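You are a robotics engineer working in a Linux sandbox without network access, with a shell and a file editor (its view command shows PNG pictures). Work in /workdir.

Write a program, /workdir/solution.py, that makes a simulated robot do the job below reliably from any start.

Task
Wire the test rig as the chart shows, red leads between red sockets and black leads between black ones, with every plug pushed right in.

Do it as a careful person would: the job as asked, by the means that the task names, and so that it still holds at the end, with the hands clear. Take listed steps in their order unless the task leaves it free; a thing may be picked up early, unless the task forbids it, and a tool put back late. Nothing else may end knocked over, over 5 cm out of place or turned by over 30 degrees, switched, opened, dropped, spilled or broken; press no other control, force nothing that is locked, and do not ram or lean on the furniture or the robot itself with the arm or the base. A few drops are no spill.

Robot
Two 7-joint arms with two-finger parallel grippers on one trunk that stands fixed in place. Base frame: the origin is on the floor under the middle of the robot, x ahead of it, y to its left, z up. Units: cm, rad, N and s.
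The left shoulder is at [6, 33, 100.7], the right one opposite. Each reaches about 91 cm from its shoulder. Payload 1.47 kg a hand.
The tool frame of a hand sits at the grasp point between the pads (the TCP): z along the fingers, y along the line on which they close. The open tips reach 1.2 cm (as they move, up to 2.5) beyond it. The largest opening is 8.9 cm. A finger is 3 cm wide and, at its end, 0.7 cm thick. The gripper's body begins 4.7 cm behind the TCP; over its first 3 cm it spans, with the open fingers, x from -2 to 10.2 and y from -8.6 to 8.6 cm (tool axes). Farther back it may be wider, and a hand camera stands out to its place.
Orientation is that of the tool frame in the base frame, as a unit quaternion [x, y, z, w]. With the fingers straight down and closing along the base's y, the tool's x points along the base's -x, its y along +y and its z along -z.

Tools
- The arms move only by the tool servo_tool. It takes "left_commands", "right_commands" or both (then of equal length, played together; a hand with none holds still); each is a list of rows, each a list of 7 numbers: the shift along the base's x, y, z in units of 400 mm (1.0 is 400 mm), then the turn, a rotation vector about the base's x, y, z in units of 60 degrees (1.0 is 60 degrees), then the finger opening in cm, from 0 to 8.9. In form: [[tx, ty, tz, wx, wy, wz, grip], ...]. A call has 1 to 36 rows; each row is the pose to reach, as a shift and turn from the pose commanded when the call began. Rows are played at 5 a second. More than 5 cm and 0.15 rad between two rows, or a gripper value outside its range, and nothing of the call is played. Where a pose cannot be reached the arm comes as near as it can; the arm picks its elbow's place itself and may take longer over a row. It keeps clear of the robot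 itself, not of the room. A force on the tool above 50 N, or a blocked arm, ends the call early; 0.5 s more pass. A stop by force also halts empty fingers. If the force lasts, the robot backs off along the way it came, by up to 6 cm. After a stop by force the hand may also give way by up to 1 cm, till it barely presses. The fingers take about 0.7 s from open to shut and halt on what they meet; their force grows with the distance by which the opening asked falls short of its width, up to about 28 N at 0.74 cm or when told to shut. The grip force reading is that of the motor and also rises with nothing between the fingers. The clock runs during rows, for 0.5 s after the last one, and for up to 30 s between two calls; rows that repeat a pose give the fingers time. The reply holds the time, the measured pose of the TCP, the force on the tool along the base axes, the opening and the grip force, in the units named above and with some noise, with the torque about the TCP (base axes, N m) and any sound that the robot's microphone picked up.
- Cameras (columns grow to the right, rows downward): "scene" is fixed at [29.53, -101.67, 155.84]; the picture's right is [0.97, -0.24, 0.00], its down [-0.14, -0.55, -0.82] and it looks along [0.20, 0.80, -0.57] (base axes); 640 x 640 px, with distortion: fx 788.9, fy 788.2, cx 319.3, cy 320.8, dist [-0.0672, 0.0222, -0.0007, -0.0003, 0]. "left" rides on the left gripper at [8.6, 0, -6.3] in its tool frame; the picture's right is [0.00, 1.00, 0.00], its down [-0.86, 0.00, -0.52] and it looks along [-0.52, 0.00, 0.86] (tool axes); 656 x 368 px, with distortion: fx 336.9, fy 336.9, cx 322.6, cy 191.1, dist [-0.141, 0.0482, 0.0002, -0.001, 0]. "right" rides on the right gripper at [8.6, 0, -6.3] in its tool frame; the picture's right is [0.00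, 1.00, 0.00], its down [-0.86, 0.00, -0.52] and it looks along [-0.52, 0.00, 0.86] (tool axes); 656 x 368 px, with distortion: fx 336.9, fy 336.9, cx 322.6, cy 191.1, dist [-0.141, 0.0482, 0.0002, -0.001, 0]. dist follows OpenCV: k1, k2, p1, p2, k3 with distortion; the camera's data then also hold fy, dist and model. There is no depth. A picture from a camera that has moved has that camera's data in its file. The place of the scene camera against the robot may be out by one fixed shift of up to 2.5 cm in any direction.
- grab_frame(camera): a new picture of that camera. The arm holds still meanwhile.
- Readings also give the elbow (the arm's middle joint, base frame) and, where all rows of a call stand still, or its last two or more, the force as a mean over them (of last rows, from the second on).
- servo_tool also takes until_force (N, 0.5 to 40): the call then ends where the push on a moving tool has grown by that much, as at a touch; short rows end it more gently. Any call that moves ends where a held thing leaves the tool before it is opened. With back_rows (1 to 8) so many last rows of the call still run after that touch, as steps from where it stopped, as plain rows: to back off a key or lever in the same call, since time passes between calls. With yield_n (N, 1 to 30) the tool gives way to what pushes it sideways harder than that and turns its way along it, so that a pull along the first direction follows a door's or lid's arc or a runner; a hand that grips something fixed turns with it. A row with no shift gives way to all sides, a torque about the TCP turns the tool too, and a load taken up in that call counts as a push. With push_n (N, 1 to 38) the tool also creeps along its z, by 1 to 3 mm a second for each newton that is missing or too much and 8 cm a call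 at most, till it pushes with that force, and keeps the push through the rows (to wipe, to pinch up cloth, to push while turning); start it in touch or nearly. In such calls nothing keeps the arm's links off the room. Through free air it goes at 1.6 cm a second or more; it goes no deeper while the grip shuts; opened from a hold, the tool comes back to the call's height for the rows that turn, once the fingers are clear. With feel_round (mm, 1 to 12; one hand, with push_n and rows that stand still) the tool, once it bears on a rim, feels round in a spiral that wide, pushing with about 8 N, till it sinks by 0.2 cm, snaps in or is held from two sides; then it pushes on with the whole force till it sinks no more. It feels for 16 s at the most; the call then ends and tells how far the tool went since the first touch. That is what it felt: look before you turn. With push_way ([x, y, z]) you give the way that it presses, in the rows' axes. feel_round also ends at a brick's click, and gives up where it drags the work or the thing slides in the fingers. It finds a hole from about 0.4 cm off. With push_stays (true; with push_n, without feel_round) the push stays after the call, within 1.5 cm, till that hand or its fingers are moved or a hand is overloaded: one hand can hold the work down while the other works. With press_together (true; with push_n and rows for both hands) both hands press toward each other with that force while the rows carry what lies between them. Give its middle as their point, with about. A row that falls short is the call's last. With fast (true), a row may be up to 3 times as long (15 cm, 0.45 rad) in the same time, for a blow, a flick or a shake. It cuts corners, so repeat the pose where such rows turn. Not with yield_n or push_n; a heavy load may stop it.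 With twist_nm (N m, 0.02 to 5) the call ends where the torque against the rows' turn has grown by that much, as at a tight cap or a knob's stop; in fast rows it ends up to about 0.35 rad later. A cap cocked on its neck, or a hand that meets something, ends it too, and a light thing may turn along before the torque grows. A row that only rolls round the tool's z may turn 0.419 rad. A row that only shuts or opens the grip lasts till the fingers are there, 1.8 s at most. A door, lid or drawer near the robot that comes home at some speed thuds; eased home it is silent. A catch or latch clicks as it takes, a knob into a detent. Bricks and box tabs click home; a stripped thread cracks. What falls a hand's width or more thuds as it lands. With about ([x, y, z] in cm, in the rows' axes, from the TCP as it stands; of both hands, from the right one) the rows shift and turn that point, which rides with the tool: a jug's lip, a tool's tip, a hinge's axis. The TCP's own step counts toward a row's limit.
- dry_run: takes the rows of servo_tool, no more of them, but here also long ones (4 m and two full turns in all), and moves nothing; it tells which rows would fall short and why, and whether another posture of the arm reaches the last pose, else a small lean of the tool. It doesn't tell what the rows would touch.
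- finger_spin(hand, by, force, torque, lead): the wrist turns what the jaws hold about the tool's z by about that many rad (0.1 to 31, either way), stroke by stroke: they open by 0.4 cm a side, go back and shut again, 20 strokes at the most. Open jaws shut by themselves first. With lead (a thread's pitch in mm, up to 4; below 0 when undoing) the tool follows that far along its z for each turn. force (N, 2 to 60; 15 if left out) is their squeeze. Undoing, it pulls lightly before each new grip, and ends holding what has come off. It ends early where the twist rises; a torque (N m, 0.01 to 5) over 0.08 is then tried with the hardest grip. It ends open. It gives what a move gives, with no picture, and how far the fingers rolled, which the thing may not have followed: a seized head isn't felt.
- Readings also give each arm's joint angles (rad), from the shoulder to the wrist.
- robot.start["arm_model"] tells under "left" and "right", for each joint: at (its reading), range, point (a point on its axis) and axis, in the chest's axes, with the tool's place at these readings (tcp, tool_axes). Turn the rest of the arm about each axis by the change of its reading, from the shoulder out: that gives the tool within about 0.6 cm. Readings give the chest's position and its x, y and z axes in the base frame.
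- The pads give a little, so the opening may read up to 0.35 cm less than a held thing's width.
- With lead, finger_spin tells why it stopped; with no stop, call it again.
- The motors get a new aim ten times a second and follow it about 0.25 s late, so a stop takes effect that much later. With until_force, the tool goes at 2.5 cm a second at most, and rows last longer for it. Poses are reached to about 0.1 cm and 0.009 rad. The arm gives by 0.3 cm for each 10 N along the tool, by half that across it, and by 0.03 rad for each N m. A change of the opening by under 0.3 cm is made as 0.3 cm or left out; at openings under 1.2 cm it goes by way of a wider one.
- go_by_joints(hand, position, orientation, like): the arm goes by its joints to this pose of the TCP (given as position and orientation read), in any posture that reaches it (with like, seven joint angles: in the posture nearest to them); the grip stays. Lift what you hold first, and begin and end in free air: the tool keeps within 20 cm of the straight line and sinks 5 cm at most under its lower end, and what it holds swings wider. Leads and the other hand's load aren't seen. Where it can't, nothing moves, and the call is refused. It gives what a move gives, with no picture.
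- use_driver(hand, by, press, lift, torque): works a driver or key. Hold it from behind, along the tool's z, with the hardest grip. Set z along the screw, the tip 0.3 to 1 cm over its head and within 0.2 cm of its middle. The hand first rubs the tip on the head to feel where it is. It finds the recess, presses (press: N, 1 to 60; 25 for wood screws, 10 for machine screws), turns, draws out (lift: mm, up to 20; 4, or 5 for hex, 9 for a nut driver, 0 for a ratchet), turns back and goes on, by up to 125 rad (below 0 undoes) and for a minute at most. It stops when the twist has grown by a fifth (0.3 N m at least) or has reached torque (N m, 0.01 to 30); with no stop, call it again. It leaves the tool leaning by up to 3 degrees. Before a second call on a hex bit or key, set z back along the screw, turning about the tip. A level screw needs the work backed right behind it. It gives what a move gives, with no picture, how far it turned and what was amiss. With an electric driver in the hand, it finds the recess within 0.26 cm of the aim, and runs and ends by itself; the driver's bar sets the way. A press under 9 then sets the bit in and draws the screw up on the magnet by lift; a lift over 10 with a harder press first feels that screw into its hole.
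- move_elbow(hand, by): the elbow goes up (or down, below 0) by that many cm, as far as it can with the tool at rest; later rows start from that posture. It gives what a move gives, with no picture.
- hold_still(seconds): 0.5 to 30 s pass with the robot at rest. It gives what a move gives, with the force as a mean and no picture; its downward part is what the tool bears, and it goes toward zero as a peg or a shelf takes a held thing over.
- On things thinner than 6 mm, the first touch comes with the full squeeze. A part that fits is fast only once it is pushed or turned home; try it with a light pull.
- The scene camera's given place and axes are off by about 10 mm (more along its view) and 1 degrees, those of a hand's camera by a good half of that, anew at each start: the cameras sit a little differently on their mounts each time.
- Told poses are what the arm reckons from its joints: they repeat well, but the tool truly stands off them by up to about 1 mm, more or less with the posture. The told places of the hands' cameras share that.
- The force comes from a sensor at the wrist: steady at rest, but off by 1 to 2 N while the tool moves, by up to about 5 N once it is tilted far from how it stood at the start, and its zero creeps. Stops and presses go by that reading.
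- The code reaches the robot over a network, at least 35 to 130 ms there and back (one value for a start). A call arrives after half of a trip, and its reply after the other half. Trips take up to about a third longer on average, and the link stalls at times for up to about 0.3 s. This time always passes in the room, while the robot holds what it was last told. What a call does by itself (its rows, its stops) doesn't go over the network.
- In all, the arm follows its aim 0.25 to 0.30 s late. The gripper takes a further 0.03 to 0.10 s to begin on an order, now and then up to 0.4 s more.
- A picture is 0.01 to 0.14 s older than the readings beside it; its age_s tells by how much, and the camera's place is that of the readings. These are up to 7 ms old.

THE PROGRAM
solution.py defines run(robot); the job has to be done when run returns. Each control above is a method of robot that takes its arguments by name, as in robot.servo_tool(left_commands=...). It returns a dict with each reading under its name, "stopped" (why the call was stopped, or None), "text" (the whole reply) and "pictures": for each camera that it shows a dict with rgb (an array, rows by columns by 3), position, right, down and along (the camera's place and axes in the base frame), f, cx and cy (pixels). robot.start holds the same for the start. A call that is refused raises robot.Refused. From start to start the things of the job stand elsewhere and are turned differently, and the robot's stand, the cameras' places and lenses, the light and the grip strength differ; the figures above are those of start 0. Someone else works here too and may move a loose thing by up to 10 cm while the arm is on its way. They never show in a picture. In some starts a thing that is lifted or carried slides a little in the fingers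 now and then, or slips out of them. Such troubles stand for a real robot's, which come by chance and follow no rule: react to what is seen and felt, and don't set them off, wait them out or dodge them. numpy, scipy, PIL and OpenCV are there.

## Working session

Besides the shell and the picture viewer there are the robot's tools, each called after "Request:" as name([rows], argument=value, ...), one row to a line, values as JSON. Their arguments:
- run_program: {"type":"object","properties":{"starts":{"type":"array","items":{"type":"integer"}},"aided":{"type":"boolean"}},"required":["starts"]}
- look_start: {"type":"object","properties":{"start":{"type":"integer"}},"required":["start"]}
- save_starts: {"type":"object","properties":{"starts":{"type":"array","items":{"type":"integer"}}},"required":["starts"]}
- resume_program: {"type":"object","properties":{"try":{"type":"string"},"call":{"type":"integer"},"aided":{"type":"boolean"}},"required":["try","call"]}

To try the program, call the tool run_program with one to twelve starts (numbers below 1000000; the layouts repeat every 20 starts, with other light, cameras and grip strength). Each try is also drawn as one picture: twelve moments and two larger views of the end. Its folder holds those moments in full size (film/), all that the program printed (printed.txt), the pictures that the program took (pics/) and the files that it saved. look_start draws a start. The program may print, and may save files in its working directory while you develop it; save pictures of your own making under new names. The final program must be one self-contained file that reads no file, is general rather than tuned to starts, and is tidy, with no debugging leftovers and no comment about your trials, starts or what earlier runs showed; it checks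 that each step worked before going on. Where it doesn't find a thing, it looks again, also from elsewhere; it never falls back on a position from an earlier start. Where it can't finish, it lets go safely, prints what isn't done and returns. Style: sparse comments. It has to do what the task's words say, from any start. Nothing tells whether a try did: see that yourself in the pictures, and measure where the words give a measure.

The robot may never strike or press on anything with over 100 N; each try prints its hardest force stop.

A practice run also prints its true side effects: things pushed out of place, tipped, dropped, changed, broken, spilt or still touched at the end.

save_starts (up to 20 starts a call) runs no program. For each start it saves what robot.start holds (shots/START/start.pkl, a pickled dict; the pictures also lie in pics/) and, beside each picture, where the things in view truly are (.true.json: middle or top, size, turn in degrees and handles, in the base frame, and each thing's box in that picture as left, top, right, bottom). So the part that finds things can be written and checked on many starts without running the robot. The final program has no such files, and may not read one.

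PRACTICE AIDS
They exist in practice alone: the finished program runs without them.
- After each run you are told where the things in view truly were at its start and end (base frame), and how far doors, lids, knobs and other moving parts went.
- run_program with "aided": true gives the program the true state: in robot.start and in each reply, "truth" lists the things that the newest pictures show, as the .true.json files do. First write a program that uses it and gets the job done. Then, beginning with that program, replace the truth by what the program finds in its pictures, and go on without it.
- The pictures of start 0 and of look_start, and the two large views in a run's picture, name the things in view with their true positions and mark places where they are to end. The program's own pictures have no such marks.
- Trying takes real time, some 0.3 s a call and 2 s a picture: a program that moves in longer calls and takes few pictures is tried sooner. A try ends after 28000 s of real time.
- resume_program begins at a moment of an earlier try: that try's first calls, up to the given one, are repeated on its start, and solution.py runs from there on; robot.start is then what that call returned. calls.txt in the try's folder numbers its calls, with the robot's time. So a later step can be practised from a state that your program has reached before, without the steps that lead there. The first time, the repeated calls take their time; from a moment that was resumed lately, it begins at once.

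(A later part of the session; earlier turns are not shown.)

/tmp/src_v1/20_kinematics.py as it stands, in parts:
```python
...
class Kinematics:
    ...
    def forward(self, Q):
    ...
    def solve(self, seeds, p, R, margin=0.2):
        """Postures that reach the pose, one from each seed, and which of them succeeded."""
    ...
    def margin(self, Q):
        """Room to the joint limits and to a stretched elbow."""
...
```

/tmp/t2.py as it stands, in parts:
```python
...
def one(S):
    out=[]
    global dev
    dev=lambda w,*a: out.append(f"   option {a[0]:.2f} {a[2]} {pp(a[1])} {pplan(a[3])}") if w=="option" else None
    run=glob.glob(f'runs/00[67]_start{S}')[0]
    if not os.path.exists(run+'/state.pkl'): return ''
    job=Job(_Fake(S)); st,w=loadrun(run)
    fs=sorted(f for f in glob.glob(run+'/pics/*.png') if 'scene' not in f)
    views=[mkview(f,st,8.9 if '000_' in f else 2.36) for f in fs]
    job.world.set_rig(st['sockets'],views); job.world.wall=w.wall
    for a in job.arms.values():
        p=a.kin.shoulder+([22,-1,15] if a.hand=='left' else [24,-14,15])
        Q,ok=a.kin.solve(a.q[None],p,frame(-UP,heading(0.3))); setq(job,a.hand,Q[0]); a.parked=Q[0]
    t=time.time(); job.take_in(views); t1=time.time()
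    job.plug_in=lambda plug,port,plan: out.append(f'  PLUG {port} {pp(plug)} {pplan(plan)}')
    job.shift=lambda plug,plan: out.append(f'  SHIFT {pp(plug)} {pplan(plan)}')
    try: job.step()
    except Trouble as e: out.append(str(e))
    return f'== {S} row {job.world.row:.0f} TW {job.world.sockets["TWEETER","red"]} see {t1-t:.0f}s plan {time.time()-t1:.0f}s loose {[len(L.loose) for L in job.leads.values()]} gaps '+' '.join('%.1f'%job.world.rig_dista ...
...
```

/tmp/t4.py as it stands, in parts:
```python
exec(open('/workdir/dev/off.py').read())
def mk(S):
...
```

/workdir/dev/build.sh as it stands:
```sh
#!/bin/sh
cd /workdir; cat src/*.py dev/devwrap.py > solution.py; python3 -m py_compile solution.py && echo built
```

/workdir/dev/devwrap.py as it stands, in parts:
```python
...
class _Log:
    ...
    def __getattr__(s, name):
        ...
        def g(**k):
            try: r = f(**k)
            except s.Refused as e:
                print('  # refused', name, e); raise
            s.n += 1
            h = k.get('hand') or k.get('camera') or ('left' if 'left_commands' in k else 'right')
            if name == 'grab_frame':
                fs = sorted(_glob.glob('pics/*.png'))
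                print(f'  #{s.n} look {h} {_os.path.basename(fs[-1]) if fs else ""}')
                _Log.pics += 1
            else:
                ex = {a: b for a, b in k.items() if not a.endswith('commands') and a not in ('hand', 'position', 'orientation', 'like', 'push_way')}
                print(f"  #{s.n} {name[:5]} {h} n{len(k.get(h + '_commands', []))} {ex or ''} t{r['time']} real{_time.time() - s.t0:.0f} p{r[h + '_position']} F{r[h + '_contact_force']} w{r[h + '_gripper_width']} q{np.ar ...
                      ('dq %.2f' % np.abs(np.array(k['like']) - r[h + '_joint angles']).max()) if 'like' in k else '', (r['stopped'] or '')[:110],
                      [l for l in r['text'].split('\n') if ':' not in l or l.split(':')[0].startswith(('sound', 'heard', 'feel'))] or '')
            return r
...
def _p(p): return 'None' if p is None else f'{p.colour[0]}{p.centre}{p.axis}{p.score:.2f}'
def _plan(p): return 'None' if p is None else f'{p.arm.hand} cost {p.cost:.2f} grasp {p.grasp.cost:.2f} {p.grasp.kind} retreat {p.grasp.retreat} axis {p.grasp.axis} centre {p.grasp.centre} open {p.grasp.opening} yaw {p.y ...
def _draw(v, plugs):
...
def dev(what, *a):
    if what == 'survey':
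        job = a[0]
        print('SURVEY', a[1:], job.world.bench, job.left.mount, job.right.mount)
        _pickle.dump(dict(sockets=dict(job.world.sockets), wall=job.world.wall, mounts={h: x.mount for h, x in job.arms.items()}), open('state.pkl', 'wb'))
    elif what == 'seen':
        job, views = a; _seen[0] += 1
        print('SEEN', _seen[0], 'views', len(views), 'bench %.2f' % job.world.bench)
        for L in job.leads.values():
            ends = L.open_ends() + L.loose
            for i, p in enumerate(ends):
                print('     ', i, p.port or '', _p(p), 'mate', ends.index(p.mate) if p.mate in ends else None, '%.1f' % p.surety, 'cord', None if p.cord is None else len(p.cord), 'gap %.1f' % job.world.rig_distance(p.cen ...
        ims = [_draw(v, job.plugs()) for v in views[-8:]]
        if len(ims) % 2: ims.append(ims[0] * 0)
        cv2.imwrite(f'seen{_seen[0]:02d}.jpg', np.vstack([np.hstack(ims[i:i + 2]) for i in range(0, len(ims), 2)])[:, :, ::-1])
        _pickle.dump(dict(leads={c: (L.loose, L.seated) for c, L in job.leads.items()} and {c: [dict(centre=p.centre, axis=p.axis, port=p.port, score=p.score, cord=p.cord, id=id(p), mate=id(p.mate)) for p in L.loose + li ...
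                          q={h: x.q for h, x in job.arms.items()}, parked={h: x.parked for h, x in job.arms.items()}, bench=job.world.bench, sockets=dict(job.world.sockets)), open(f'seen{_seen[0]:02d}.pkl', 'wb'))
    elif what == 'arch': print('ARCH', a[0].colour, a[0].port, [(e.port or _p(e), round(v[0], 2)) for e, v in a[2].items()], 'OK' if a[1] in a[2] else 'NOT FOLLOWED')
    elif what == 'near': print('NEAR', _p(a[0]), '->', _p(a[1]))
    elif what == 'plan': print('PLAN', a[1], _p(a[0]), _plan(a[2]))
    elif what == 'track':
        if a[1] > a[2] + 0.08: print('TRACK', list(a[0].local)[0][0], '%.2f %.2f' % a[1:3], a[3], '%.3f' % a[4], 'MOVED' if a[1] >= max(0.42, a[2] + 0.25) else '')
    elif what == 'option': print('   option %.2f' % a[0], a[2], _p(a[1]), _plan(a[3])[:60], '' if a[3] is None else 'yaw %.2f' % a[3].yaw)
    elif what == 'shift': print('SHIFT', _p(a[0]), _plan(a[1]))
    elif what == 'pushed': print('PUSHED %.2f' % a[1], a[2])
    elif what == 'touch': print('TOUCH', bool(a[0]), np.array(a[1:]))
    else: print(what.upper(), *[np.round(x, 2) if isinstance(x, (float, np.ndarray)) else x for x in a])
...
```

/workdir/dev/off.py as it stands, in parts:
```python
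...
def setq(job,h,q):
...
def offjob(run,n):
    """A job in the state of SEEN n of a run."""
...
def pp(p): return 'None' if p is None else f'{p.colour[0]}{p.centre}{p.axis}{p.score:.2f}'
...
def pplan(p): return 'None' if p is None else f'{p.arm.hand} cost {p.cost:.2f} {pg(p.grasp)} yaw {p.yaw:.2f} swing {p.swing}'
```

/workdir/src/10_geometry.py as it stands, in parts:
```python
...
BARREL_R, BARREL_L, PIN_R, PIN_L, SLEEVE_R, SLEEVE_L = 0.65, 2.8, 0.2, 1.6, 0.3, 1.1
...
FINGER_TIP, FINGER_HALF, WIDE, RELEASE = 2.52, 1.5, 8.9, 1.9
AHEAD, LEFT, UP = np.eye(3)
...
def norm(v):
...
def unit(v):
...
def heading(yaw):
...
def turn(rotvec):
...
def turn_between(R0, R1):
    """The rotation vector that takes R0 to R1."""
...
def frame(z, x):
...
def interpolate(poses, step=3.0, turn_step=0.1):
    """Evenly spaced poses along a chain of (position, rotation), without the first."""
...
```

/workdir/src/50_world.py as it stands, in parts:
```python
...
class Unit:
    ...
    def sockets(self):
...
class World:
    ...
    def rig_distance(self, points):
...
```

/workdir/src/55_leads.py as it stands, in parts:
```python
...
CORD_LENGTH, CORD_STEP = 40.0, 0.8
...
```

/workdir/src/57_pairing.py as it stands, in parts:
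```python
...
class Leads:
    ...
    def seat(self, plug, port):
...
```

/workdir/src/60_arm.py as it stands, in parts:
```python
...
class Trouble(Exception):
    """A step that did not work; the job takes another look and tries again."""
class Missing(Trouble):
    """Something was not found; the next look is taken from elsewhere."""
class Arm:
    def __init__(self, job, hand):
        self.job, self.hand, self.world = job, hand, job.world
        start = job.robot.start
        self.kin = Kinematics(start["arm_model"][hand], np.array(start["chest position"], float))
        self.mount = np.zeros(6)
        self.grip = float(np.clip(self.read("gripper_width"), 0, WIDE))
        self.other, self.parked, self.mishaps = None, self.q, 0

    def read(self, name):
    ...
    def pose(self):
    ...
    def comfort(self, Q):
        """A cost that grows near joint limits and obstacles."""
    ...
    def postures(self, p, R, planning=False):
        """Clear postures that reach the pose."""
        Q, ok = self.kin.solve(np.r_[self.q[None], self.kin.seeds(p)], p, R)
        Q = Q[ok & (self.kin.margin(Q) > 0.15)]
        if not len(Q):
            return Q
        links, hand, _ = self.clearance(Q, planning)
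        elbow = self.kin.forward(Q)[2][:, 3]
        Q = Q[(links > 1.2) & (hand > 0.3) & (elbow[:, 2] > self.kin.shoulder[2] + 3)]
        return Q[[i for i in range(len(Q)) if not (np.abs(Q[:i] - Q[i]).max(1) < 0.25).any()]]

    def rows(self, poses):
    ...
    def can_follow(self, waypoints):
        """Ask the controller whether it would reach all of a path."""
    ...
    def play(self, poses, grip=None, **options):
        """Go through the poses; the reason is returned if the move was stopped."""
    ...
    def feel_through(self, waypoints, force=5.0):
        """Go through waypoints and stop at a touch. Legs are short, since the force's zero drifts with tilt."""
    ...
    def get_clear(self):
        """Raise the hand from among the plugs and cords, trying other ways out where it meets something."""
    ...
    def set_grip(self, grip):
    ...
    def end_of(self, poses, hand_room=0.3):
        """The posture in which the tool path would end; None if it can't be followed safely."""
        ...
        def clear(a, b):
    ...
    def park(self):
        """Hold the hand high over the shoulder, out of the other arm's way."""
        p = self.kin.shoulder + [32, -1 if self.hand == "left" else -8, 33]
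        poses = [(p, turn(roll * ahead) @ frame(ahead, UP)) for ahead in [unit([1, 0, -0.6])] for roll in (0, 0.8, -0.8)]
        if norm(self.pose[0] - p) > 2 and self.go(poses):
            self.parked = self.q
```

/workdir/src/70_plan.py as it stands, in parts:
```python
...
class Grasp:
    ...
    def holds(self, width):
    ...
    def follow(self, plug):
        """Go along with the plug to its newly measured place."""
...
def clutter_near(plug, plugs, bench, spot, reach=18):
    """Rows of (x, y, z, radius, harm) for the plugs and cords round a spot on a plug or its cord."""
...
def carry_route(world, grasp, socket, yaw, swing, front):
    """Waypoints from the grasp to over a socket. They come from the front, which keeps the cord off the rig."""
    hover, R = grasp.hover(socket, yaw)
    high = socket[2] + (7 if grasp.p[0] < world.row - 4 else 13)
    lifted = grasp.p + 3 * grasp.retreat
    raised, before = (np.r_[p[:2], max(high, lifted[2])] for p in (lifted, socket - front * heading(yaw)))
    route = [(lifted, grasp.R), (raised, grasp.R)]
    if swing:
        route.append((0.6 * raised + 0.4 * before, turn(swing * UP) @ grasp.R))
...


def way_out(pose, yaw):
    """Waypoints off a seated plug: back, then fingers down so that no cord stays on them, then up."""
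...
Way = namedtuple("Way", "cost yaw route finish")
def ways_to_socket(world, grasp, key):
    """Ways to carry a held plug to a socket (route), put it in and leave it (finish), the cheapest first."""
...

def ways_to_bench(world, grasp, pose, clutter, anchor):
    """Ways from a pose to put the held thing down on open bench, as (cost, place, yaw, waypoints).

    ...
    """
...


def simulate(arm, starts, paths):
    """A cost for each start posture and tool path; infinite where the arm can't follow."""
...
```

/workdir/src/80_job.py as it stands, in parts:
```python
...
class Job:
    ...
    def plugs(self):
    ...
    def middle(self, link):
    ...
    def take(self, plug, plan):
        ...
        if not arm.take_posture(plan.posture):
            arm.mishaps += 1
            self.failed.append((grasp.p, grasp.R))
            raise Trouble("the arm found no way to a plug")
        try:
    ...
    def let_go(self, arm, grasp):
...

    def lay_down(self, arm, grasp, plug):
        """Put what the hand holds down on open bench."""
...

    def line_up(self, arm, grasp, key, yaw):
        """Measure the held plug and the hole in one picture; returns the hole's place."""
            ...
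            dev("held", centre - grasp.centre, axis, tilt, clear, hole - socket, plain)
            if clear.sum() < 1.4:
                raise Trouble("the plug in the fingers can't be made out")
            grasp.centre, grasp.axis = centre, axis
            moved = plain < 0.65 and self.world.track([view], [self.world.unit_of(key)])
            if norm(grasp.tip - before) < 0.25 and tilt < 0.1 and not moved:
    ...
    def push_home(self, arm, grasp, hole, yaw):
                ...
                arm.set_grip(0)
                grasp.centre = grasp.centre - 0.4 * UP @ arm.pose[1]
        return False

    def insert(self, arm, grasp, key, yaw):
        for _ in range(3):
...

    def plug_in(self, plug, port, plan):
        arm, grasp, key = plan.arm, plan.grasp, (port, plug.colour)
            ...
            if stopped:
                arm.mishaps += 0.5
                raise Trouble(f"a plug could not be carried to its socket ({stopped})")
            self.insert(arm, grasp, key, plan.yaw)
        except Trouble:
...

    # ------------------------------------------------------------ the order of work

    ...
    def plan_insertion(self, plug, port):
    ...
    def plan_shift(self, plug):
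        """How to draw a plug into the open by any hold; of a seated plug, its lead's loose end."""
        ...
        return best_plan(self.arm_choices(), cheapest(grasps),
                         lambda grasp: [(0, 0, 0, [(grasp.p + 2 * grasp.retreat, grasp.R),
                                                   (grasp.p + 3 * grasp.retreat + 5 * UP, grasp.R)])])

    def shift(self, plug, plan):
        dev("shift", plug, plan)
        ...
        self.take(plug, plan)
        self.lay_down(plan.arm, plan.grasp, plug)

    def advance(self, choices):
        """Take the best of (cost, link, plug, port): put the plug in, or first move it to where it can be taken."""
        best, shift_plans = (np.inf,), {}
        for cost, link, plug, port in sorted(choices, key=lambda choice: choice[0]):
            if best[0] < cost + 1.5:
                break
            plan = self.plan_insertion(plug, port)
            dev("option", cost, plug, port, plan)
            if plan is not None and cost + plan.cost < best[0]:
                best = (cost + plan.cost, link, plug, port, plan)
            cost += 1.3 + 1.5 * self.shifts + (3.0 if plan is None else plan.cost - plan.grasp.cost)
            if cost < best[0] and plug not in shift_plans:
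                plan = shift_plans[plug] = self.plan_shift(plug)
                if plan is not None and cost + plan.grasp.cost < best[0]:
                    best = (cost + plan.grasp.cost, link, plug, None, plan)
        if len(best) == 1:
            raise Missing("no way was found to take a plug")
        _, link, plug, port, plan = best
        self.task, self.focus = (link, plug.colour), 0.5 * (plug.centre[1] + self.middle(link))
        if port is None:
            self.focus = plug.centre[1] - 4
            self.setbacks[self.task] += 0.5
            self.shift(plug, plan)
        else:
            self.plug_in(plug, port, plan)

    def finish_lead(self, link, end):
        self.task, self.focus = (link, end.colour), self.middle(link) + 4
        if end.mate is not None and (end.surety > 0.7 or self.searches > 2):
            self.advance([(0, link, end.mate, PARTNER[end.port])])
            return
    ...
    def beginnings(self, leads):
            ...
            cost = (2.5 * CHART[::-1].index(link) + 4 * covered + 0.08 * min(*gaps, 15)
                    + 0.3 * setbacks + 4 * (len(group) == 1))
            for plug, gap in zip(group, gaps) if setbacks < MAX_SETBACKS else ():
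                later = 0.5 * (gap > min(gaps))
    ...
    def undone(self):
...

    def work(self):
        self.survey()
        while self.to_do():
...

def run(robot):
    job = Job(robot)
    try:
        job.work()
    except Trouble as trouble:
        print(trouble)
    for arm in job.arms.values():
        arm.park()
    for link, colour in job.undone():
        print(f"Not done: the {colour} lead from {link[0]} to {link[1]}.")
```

```bash
cd /workdir && python3 - <<'E'
def rep(s,a,b):
    assert s.count(a)==1,(s.count(a),a)
    return s.replace(a,b)
s=open('src/70_plan.py').read()
s=rep(s,'''    high = socket[2] + (7 if grasp.p[0] < world.row - 4 else 13)
    lifted = grasp.p + 3 * grasp.retreat
''','''    high = socket[2] + (7 if grasp.p[0] < min(world.row, socket[0]) - 4 else 13)
    pin = grasp.R @ grasp.axis
    lifted = grasp.p + 3 * (-pin if pin[2] < -0.7 else grasp.retreat)
''')
a=s.index("def ways_to_bench("); b=s.index("def simulate(")
s=s[:a]+'''def ways_to_bench(world, grasp, pose, clutter, anchor, aim):
    """Waypoints from a pose to where the held thing lies on open bench, the best first.

    `anchor` is the lead's seated plug, if it has one; `aim` is the place along the bench to head for, if any.
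    """
    p, R = pose
    here, ways = p + R @ grasp.centre, []
    lying = here[2] < world.bench + 3 and here[0] > world.front - 4 and world.rig_distance(here) > 0.5
    high = p[2] + 1.5 if lying else max(p[2] + 2, world.bench + 15 + 0.3 * grasp.trail)
    places = here[1] + np.array([0, 4, -4, 9, -9]) if aim is None else aim + np.array([0, 3, -3, 7, -7, 12, -12])
    for back, y, yaw in itertools.product((8, 10, 12.5, 15, 18), places, np.arange(12) * np.pi / 6):
        place = np.array([world.row - back, min(y, world.wall - 12), world.bench + BARREL_R])
        goal, turned = grasp.lying(place, yaw)
        body = place + np.outer([-1.5, 0, 1.5], heading(yaw))
        cost = max(0, 3 - norm(clutter[:, None, :3] - body).min(initial=9))
        cost += 0.6 * max(0, 7.5 + 0.6 * grasp.trail - world.rig_distance(place))
        cost += 0.5 * max(0, 30 - place[0]) + 0.6 * (1 - np.sin(yaw)) * (grasp.kind == "barrel")
        cost += 0.08 * norm(place - here) + (0 if aim is None else 0.2 * abs(y - aim))
        cost += (0.5 if grasp.kind == "barrel" else 1.5) * norm(turn_between(R, turned))
        cost += 2 * lying * (norm(place - here) + 5 * norm(turn_between(R, turned)) < 3)
        if anchor is not None:
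            cost += 2 * max(0, norm(place - 2.5 * heading(yaw) - anchor.tail) - CORD_LENGTH + grasp.trail + 7)
        lifted = p + (high - p[2]) * (grasp.retreat if lying else UP)
        crossing = (np.r_[goal[:2], max(high, goal[2] + 1)], turned)
        if lying and world.rig_distance(np.linspace(here, place, 8)).min() < min(3, world.rig_distance(here) - 0.3):
            continue
        ways.append((cost, [(lifted, R), crossing, (goal + UP, turned)]))
    return [route for _, route in sorted(ways, key=lambda way: way[0])]


'''+s[b:]
open('src/70_plan.py','w').write(s)

s=open('src/60_arm.py').read()
s=rep(s,"self.other, self.parked, self.mishaps = None, self.q, 0","self.other, self.parked, self.mishaps, self.bad_postures = None, self.q, 0, []")
s=rep(s,'''        Q = Q[ok & (self.kin.margin(Q) > 0.15)]
''','''        for bad in self.bad_postures:
            ok &= np.abs(Q - bad).max(1) > 0.4
        Q = Q[ok & (self.kin.margin(Q) > 0.15)]
''')
open('src/60_arm.py','w').write(s)

s=open('src/80_job.py').read()
s=rep(s,'''            arm.mishaps += 1
            self.failed.append((grasp.p, grasp.R))
            raise Trouble("the arm found no way to a plug")''','''            arm.mishaps += 0.5
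            arm.bad_postures.append(plan.posture)
            raise Trouble("the arm found no way to a plug")''')
a=s.index("    def lay_down("); b=s.index("    def line_up(")
s=s[:a]+'''    def route_to_bench(self, arm, grasp, plug, aim):
        others = [other for other in self.plugs() if other not in (plug, plug.mate)]
        clutter = clutter_near(plug, others, self.world.bench, arm.pose[0], 45)[:, :3]
        if plug.mate is not None:
            clutter = np.r_[clutter, [plug.mate.centre, plug.mate.tip, plug.mate.tail]]
        anchor = next((end for end in (plug, plug.mate) if end is not None and end.port), None)
        routes = ways_to_bench(self.world, grasp, arm.pose, clutter, anchor, aim)[:120]
        safe = (route for route in routes if arm.end_of(interpolate([arm.pose] + route), 0.1) is not None)
        return next((route for route in itertools.islice(safe, 6) if arm.can_follow(route)), None)

    def lay_down(self, arm, grasp, plug, aim=None, way_back=()):
        """Put what the hand holds down on open bench, going as far along `way_back` as that needs."""
        for waypoint in [None, *way_back]:
            if waypoint is not None:
                arm.feel_through([waypoint], 6)
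            if arm.width < 0.1:
                break
            route = self.route_to_bench(arm, grasp, plug, aim)
            dev("lay", route and route[-1][0])
            if route is not None and not arm.feel_through(route, 6):
                break
        if arm.width > 0.1:
            p, R = arm.pose
            drop = self.world.bench + PIN_R - (p + R @ grasp.centre)[2]
            way = interpolate([(p, R), (p + drop * UP, R)], 0.4)
            while len(way) > 1 and arm.end_of(way, -1) is None:
                way.pop()
            arm.play(way, until_force=3)
            if grasp.kind != "cord":
                plug.centre, plug.axis = arm.pose[0] + arm.pose[1] @ grasp.centre, arm.pose[1] @ grasp.axis
        self.let_go(arm, grasp)

'''+s[b:]
s=rep(s,'''            if clear.sum() < 1.4:
                raise Trouble("the plug in the fingers can't be made out")
            grasp.centre, grasp.axis = centre, axis
''','''            if clear.sum() < 1.25 + 2 * tilt:
                centre, axis, tilt = grasp.centre, grasp.axis, 0.0
            grasp.centre, grasp.axis = centre, axis
''')
s=rep(s,'''                grasp.centre = grasp.centre - 0.4 * UP @ arm.pose[1]
''','''                grasp.centre = grasp.centre - 0.4 * UP @ arm.pose[1]
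            if not grasp.holds(arm.width):
                break
''')
a=s.index("    def plug_in("); b=s.index("    # ------------------------------------------------------------ the order of work")
s=s[:a]+'''    def choose_way(self, arm, grasp, key):
        """The best way on from where the arm now stands that its controller, too, can follow."""
        ways = ways_to_socket(self.world, grasp, key)
        if ways:
            paths = [interpolate([arm.pose] + way.route + way.finish, 5.0, 0.2) for way in ways]
            cost = simulate(arm, [arm.q] * len(ways), paths) + [way.cost for way in ways]
            for i in np.argsort(cost)[:8]:
                dev("way", cost[i], ways[i].yaw, len(ways[i].route))
                if np.isfinite(cost[i]) and arm.can_follow(ways[i].route + ways[i].finish[:2]):
                    return ways[i]
        return None

    def plug_in(self, plug, port, plan):
        arm, grasp, key = plan.arm, plan.grasp, (port, plug.colour)
        dev("plan", plug, port, plan)
        self.take(plug, plan)
        way, way_back = self.choose_way(arm, grasp, key), []
        try:
            if way is None:
                arm.bad_postures.append(plan.posture)
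                raise Trouble("the arm has no way from a plug to its socket")
            for waypoint in way.route:
                stopped = arm.feel_through([waypoint])
                if stopped:
                    arm.mishaps += 0.5
                    raise Trouble(f"a plug could not be carried to its socket ({stopped})")
                way_back.insert(0, waypoint)
            self.insert(arm, grasp, key, way.yaw)
        except Trouble:
            self.failed.append((grasp.p, grasp.R))
            self.lay_down(arm, grasp, plug, self.handy_place(port), way_back)
            raise
        self.leads[plug.colour].seat(plug, port)
        arm.set_grip(RELEASE)
        arm.feel_through(way_out(arm.pose, way.yaw), 4)
        self.failed, self.searches, self.shifts = [], 0, 0
        for arm in self.arms.values():
            arm.mishaps, arm.bad_postures = 0, []

    def handy_place(self, port):
        """Where along the bench a plug for this port is best laid; near the shoulders, only the middle is handy."""
        socket = self.world.sockets[port, "red"]
        return socket[1] * (0.4 if socket[0] < 56 else 0.7)

'''+s[b:]
s=rep(s,'''                         lambda grasp: [(0, 0, 0, [(grasp.p + 2 * grasp.retreat, grasp.R),
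                                                   (grasp.p + 3 * grasp.retreat + 5 * UP, grasp.R)])])

    def shift(self, plug, plan):''','''                         lambda grasp: [Way(0, 0, [(grasp.p + 2 * grasp.retreat, grasp.R)],
                                            [(grasp.p + 3 * grasp.retreat + 5 * UP, grasp.R)])])

    def shift(self, plug, plan, aim=None):''')
s=rep(s,"self.lay_down(plan.arm, plan.grasp, plug)","self.lay_down(plan.arm, plan.grasp, plug, aim)")
a=s.index("    def advance("); b=s.index("    def finish_lead(")
s=s[:a]+'''    def advance(self, choices):
        """Take the best of (cost, link, plug, port): put the plug in, or first move it to where it can be taken."""
        best, shift_plans = (np.inf,), {}
        for cost, link, plug, port in sorted(choices, key=lambda choice: choice[0]):
            if best[0] < cost + 1.5:
                break
            plan = self.plan_insertion(plug, port)
            dev("option", cost, plug, port, plan)
            if plan is not None and cost + plan.cost < best[0]:
                best = (cost + plan.cost, link, plug, port, plan, False)
            strain = 6.5 if plan is None else plan.cost - plan.grasp.cost
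            cost += 1.3 + 1.5 * self.shifts + min(strain, 6.5)
            if cost < best[0] and plug not in shift_plans:
                plan = shift_plans[plug] = self.plan_shift(plug)
                if plan is not None and cost + plan.grasp.cost < best[0]:
                    best = (cost + plan.grasp.cost, link, plug, port, plan, True)
        if len(best) == 1:
            raise Missing("no way was found to take a plug")
        _, link, plug, port, plan, shift_first = best
        self.task, self.focus = (link, plug.colour), 0.5 * (plug.centre[1] + self.middle(link))
        if shift_first:
            out_of_reach = plan.grasp.kind == "barrel" and self.world.rig_distance(plug.centre) > 3
            aim = self.handy_place(port) if out_of_reach or self.shifts else None
            self.focus = plug.centre[1] - 4 if aim is None else 0.5 * (aim + plug.centre[1])
            self.setbacks[self.task] += 0.5
            self.shift(plug, plan, aim)
        else:
            self.plug_in(plug, port, plan)

'''+s[b:]
s=rep(s,'''                    + 0.3 * setbacks + 4 * (len(group) == 1))
''','''                    + 0.3 * setbacks + 4 * (len(group) == 1) + sum(8 * max(0, 0.8 - plug.score) for plug in group))
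            # Close to the shoulder, a hand reaches OUT only from the right, so the red plug has to go in first.
            if "OUT" in link and leads.colour == "black" and "OUT" not in self.leads["red"].seated:
                cost += 3 + 4 * (world.sockets["OUT", "red"][0] < 56)
''')
a=s.index("def run(robot):")
s=s[:a]+'''def run(robot):
    job = Job(robot)
    try:
        job.work()
    except Trouble as trouble:
        print(trouble)
    finally:
        job.withdraw()
    for link, colour in job.undone():
        print(f"Not done: the {colour} lead from {link[0]} to {link[1]}.")
'''
s=rep(s,'''    def work(self):
''','''    def withdraw(self):
        for arm in (self.busy, self.busy.other):
            arm.set_grip(max(arm.grip, RELEASE))
            arm.get_clear()
            arm.park()

    def work(self):
''')
open('src/80_job.py','w').write(s)
s=open('dev/devwrap.py').read()
s=rep(s," open {p.grasp.opening} yaw {p.yaw:.2f} swing {p.swing}'"," open {p.grasp.opening}'")
s=rep(s,", '' if a[3] is None else 'yaw %.2f' % a[3].yaw)",")")
s=rep(s,"            s.n += 1\n","            s.n += 1\n            if name == 'dry_run':\n                print(f'  #{s.n} dry', r['text'][-230:] if 'short' in r['text'] else 'ok'); return r\n")
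open('dev/devwrap.py','w').write(s)
s=open('dev/off.py').read()
s=rep(s," yaw {p.yaw:.2f} swing {p.swing}'","'")
open('dev/off.py','w').write(s)
E
sed -i "s/p=a.kin.shoulder+(\[22,-1,15\] if a.hand=='left' else \[24,-14,15\])/p=a.kin.shoulder+[32,-1 if a.hand=='left' else -8,33]/; s/frame(-UP,heading(0.3))/frame(unit([1,0,-0.6]),UP)/; s/job.shift=lambda plug,plan:/job.shift=lambda plug,plan,aim=None:/" /tmp/t2.py
cat > /tmp/t8.py <<'E'
exec(open("/tmp/t4.py").read().split("def one")[0])
for S in (7,0,1):
    job=mk(S)
    for arm in job.arms.values():
        p = arm.kin.shoulder + [32, -1 if arm.hand == "left" else -8, 33]
        for roll in (0,0.8,-0.8):
            ahead=unit([1,0,-0.6]); Q=arm.postures(p,turn(roll*ahead)@frame(ahead,UP))
            c=arm.comfort(Q)+0.5*np.abs(Q[:,4])+0.3*np.abs(Q[:,2]); i=c.argmin()
            print(S,arm.hand,roll,len(Q),Q[i],'%.2f'%c[i],'elbow',arm.kin.forward(Q[i])[2][0,3].round())
E
python3 /tmp/t8.py; sh dev/build.sh
```

```text
7 left 0 4 [-0.76 -1.11  0.23  2.18  0.74  1.14 -0.53] 0.85 elbow [-11.  16. 118.]
7 left 0.8 3 [-0.57 -1.07  0.2   2.2   0.58  1.04 -1.21] 0.35 elbow [-13.  20. 119.]
7 left -0.8 2 [-0.22 -1.03  0.1   2.22  0.24  0.93  0.64] 0.15 elbow [-16.  28. 120.]
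7 right 0 9 [-0.17 -0.98 -0.11  2.2   0.19  0.92 -0.32] 0.13 elbow [-15. -30. 121.]
7 right 0.8 10 [-0.09 -0.99 -0.15  2.2   0.1   0.91  0.55] 0.10 elbow [-16. -32. 121.]
7 right -0.8 10 [ 0.08 -1.01 -0.21  2.2  -0.08  0.91 -0.92] 0.10 elbow [-16. -36. 121.]
0 left 0 5 [-0.39 -1.05  0.15  2.21  0.41  0.97 -0.29] 0.25 elbow [-15.  24. 120.]
0 left 0.8 5 [-0.18 -1.03  0.08  2.23  0.19  0.92 -0.92] 0.12 elbow [-16.  29. 120.]
0 left -0.8 3 [-0.22 -1.03  0.1   2.22  0.24  0.93  0.64] 0.15 elbow [-16.  28. 120.]
0 right 0 9 [-0.25 -0.97 -0.08  2.2   0.27  0.94 -0.38] 0.16 elbow [-15. -28. 122.]
0 right 0.8 10 [-0.09 -0.99 -0.15  2.2   0.1   0.91  0.55] 0.10 elbow [-16. -32. 121.]
0 right -0.8 9 [-0.04 -1.   -0.16  2.2   0.05  0.91 -1.01] 0.07 elbow [-16. -33. 121.]
1 left 0 6 [ 0.02 -1.02  0.01  2.23 -0.02  0.91  0.04] 0.02 elbow [-16.  33. 120.]
1 left 0.8 5 [ 0.26 -1.03 -0.07  2.22 -0.28  0.94 -0.56] 0.16 elbow [-16.  39. 120.]
1 left -0.8 5 [-0.22 -1.03  0.1   2.22  0.24  0.93  0.64] 0.15 elbow [-16.  28. 120.]
1 right 0 9 [-0.17 -0.98 -0.11  2.2   0.19  0.92 -0.32] 0.13 elbow [-15. -30. 121.]
1 right 0.8 10 [-0.09 -0.99 -0.15  2.2   0.1   0.91  0.55] 0.10 elbow [-16. -32. 121.]
1 right -0.8 10 [ 0.08 -1.01 -0.21  2.2  -0.08  0.91 -0.92] 0.10 elbow [-16. -36. 121.]
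built
```

```bash
cd /workdir && sed -i 's/\[32, -1 if self.hand == "left" else -8, 33\]/[38, -1 if self.hand == "left" else -8, 36]/' src/60_arm.py && sed -i "s/\[32,-1 if a.hand=='left' else -8,33\]/[38,-1 if a.hand=='left' else -8,36]/" /tmp/t2.py /tmp/t4.py && sh dev/build.sh && export OMP_NUM_THREADS=1 OPENBLAS_NUM_THREADS=1 && python3 /tmp/t2.py 7 0 | cut -c1-170; python3 - <<'E'
exec(open('/workdir/dev/off.py').read())
job,st=offjob('runs/013_start7',16); w=job.world
plug=job.leads['red'].loose[0]; print(pp(plug))
plan=job.plan_shift(plug); print(pplan(plan)); arm=plan.arm; g=plan.grasp
Q,ok=arm.kin.solve(plan.posture[None],g.p,g.R); setq(job,arm.hand,Q[0]); arm.grip=0
arm.can_follow=lambda r: True
t=time.time(); r=job.route_to_bench(arm,g,plug,job.handy_place('OUT')); print([p for p,_ in r],time.time()-t)
print(job.choose_way(arm,g,('IN','red')).route[-1][0])
print(np.array(arm.rows(interpolate([arm.pose,(g.p,turn([0,0,2.5])@g.R),(g.p,turn([0,0,4.0])@g.R)],5,0.8))[arm.hand+'_commands'])[:,5])
E
```

```text
built
== 7 row 44 TW [ 45.13 -27.89  81.76] see 40s plan 28s loose [6, 6] gaps 2.5
   option 1.03 TWEETER r[ 30.1  -19.25  74.78][-0.01  1.   -0.02]0.91 right cost 3.24 barrel 0.44 retreat [-0.    0.02  1.  ] axis [-0.98 -0.    0.18] centre [-0.52  0.  
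   option 1.33 TWEETER b[ 37.51 -20.36  74.56][-0.06  1.    0.02]0.89 left cost 6.35 barrel 2.71 retreat [-0.18 -0.03  0.98] axis [-1.    0.    0.09] centre [-0.5   0.   
   option 1.53 TWEETER r[ 25.98 -20.24  74.74][-0.15  0.99 -0.02]0.91 right cost 3.02 barrel 0.20 retreat [0.1  0.03 0.99] axis [-0.98  0.    0.18] centre [-0.52  0.    2
   option 2.23 HIGH r[ 30.1  -19.25  74.78][-0.01  1.   -0.02]0.91 left cost 2.84 barrel 0.44 retreat [-0.1   0.01  0.99] axis [-0.98  0.    0.18] centre [-0.52 -0.    2.
   option 2.53 HIGH b[ 37.51 -20.36  74.56][-0.06  1.    0.02]0.89 right cost 5.39 barrel 2.71 retreat [-0.18 -0.03  0.98] axis [-1.    0.    0.09] centre [-0.5   0.    2
   option 2.73 HIGH r[ 25.98 -20.24  74.74][-0.15  0.99 -0.02]0.91 left cost 2.53 barrel 0.00 retreat [-0.    0.02  1.  ] axis [-0.98  0.    0.18] centre [-0.56 -0.    2.
  PLUG TWEETER r[ 30.1  -19.25  74.78][-0.01  1.   -0.02]0.91 right cost 3.24 barrel 0.44 retreat [-0.    0.02  1.  ] axis [-0.98 -0.    0.18] centre [-0.52  0.    2.31] 
== 0 row 71 TW [ 66.09 -29.06  81.88] see 33s plan 6s loose [6, 5] gaps 2.0 4.6
   option 1.04 TWEETER r[ 49.36 -19.84  74.81][0.07 1.   0.02]0.91 right cost 1.98 barrel 0.00 retreat [-0.   -0.02  1.  ] axis [-0.98  0.    0.18] centre [-0.52 -0.    2
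  PLUG TWEETER r[ 49.36 -19.84  74.81][0.07 1.   0.02]0.91 right cost 1.98 barrel 0.00 retreat [-0.   -0.02  1.  ] axis [-0.98  0.    0.18] centre [-0.52 -0.    2.31] ope
r[25.6  36.98 74.76][-0.32  0.95  0.  ]0.93
left cost 0.29 barrel 0.00 retreat [ 0. -0.  1.] axis [-0.98 -0.    0.18] centre [-0.52  0.    2.31] open 3.0 trail 0
[array([25.9 , 36.09, 78.43]), array([30.84, 11.85, 78.43]), array([30.84, 11.85, 77.88])] 1.4943432807922363Traceback (most recent call last):
  File "<stdin>", line 8, in <module>
AttributeError: 'NoneType' object has no attribute 'route'
```

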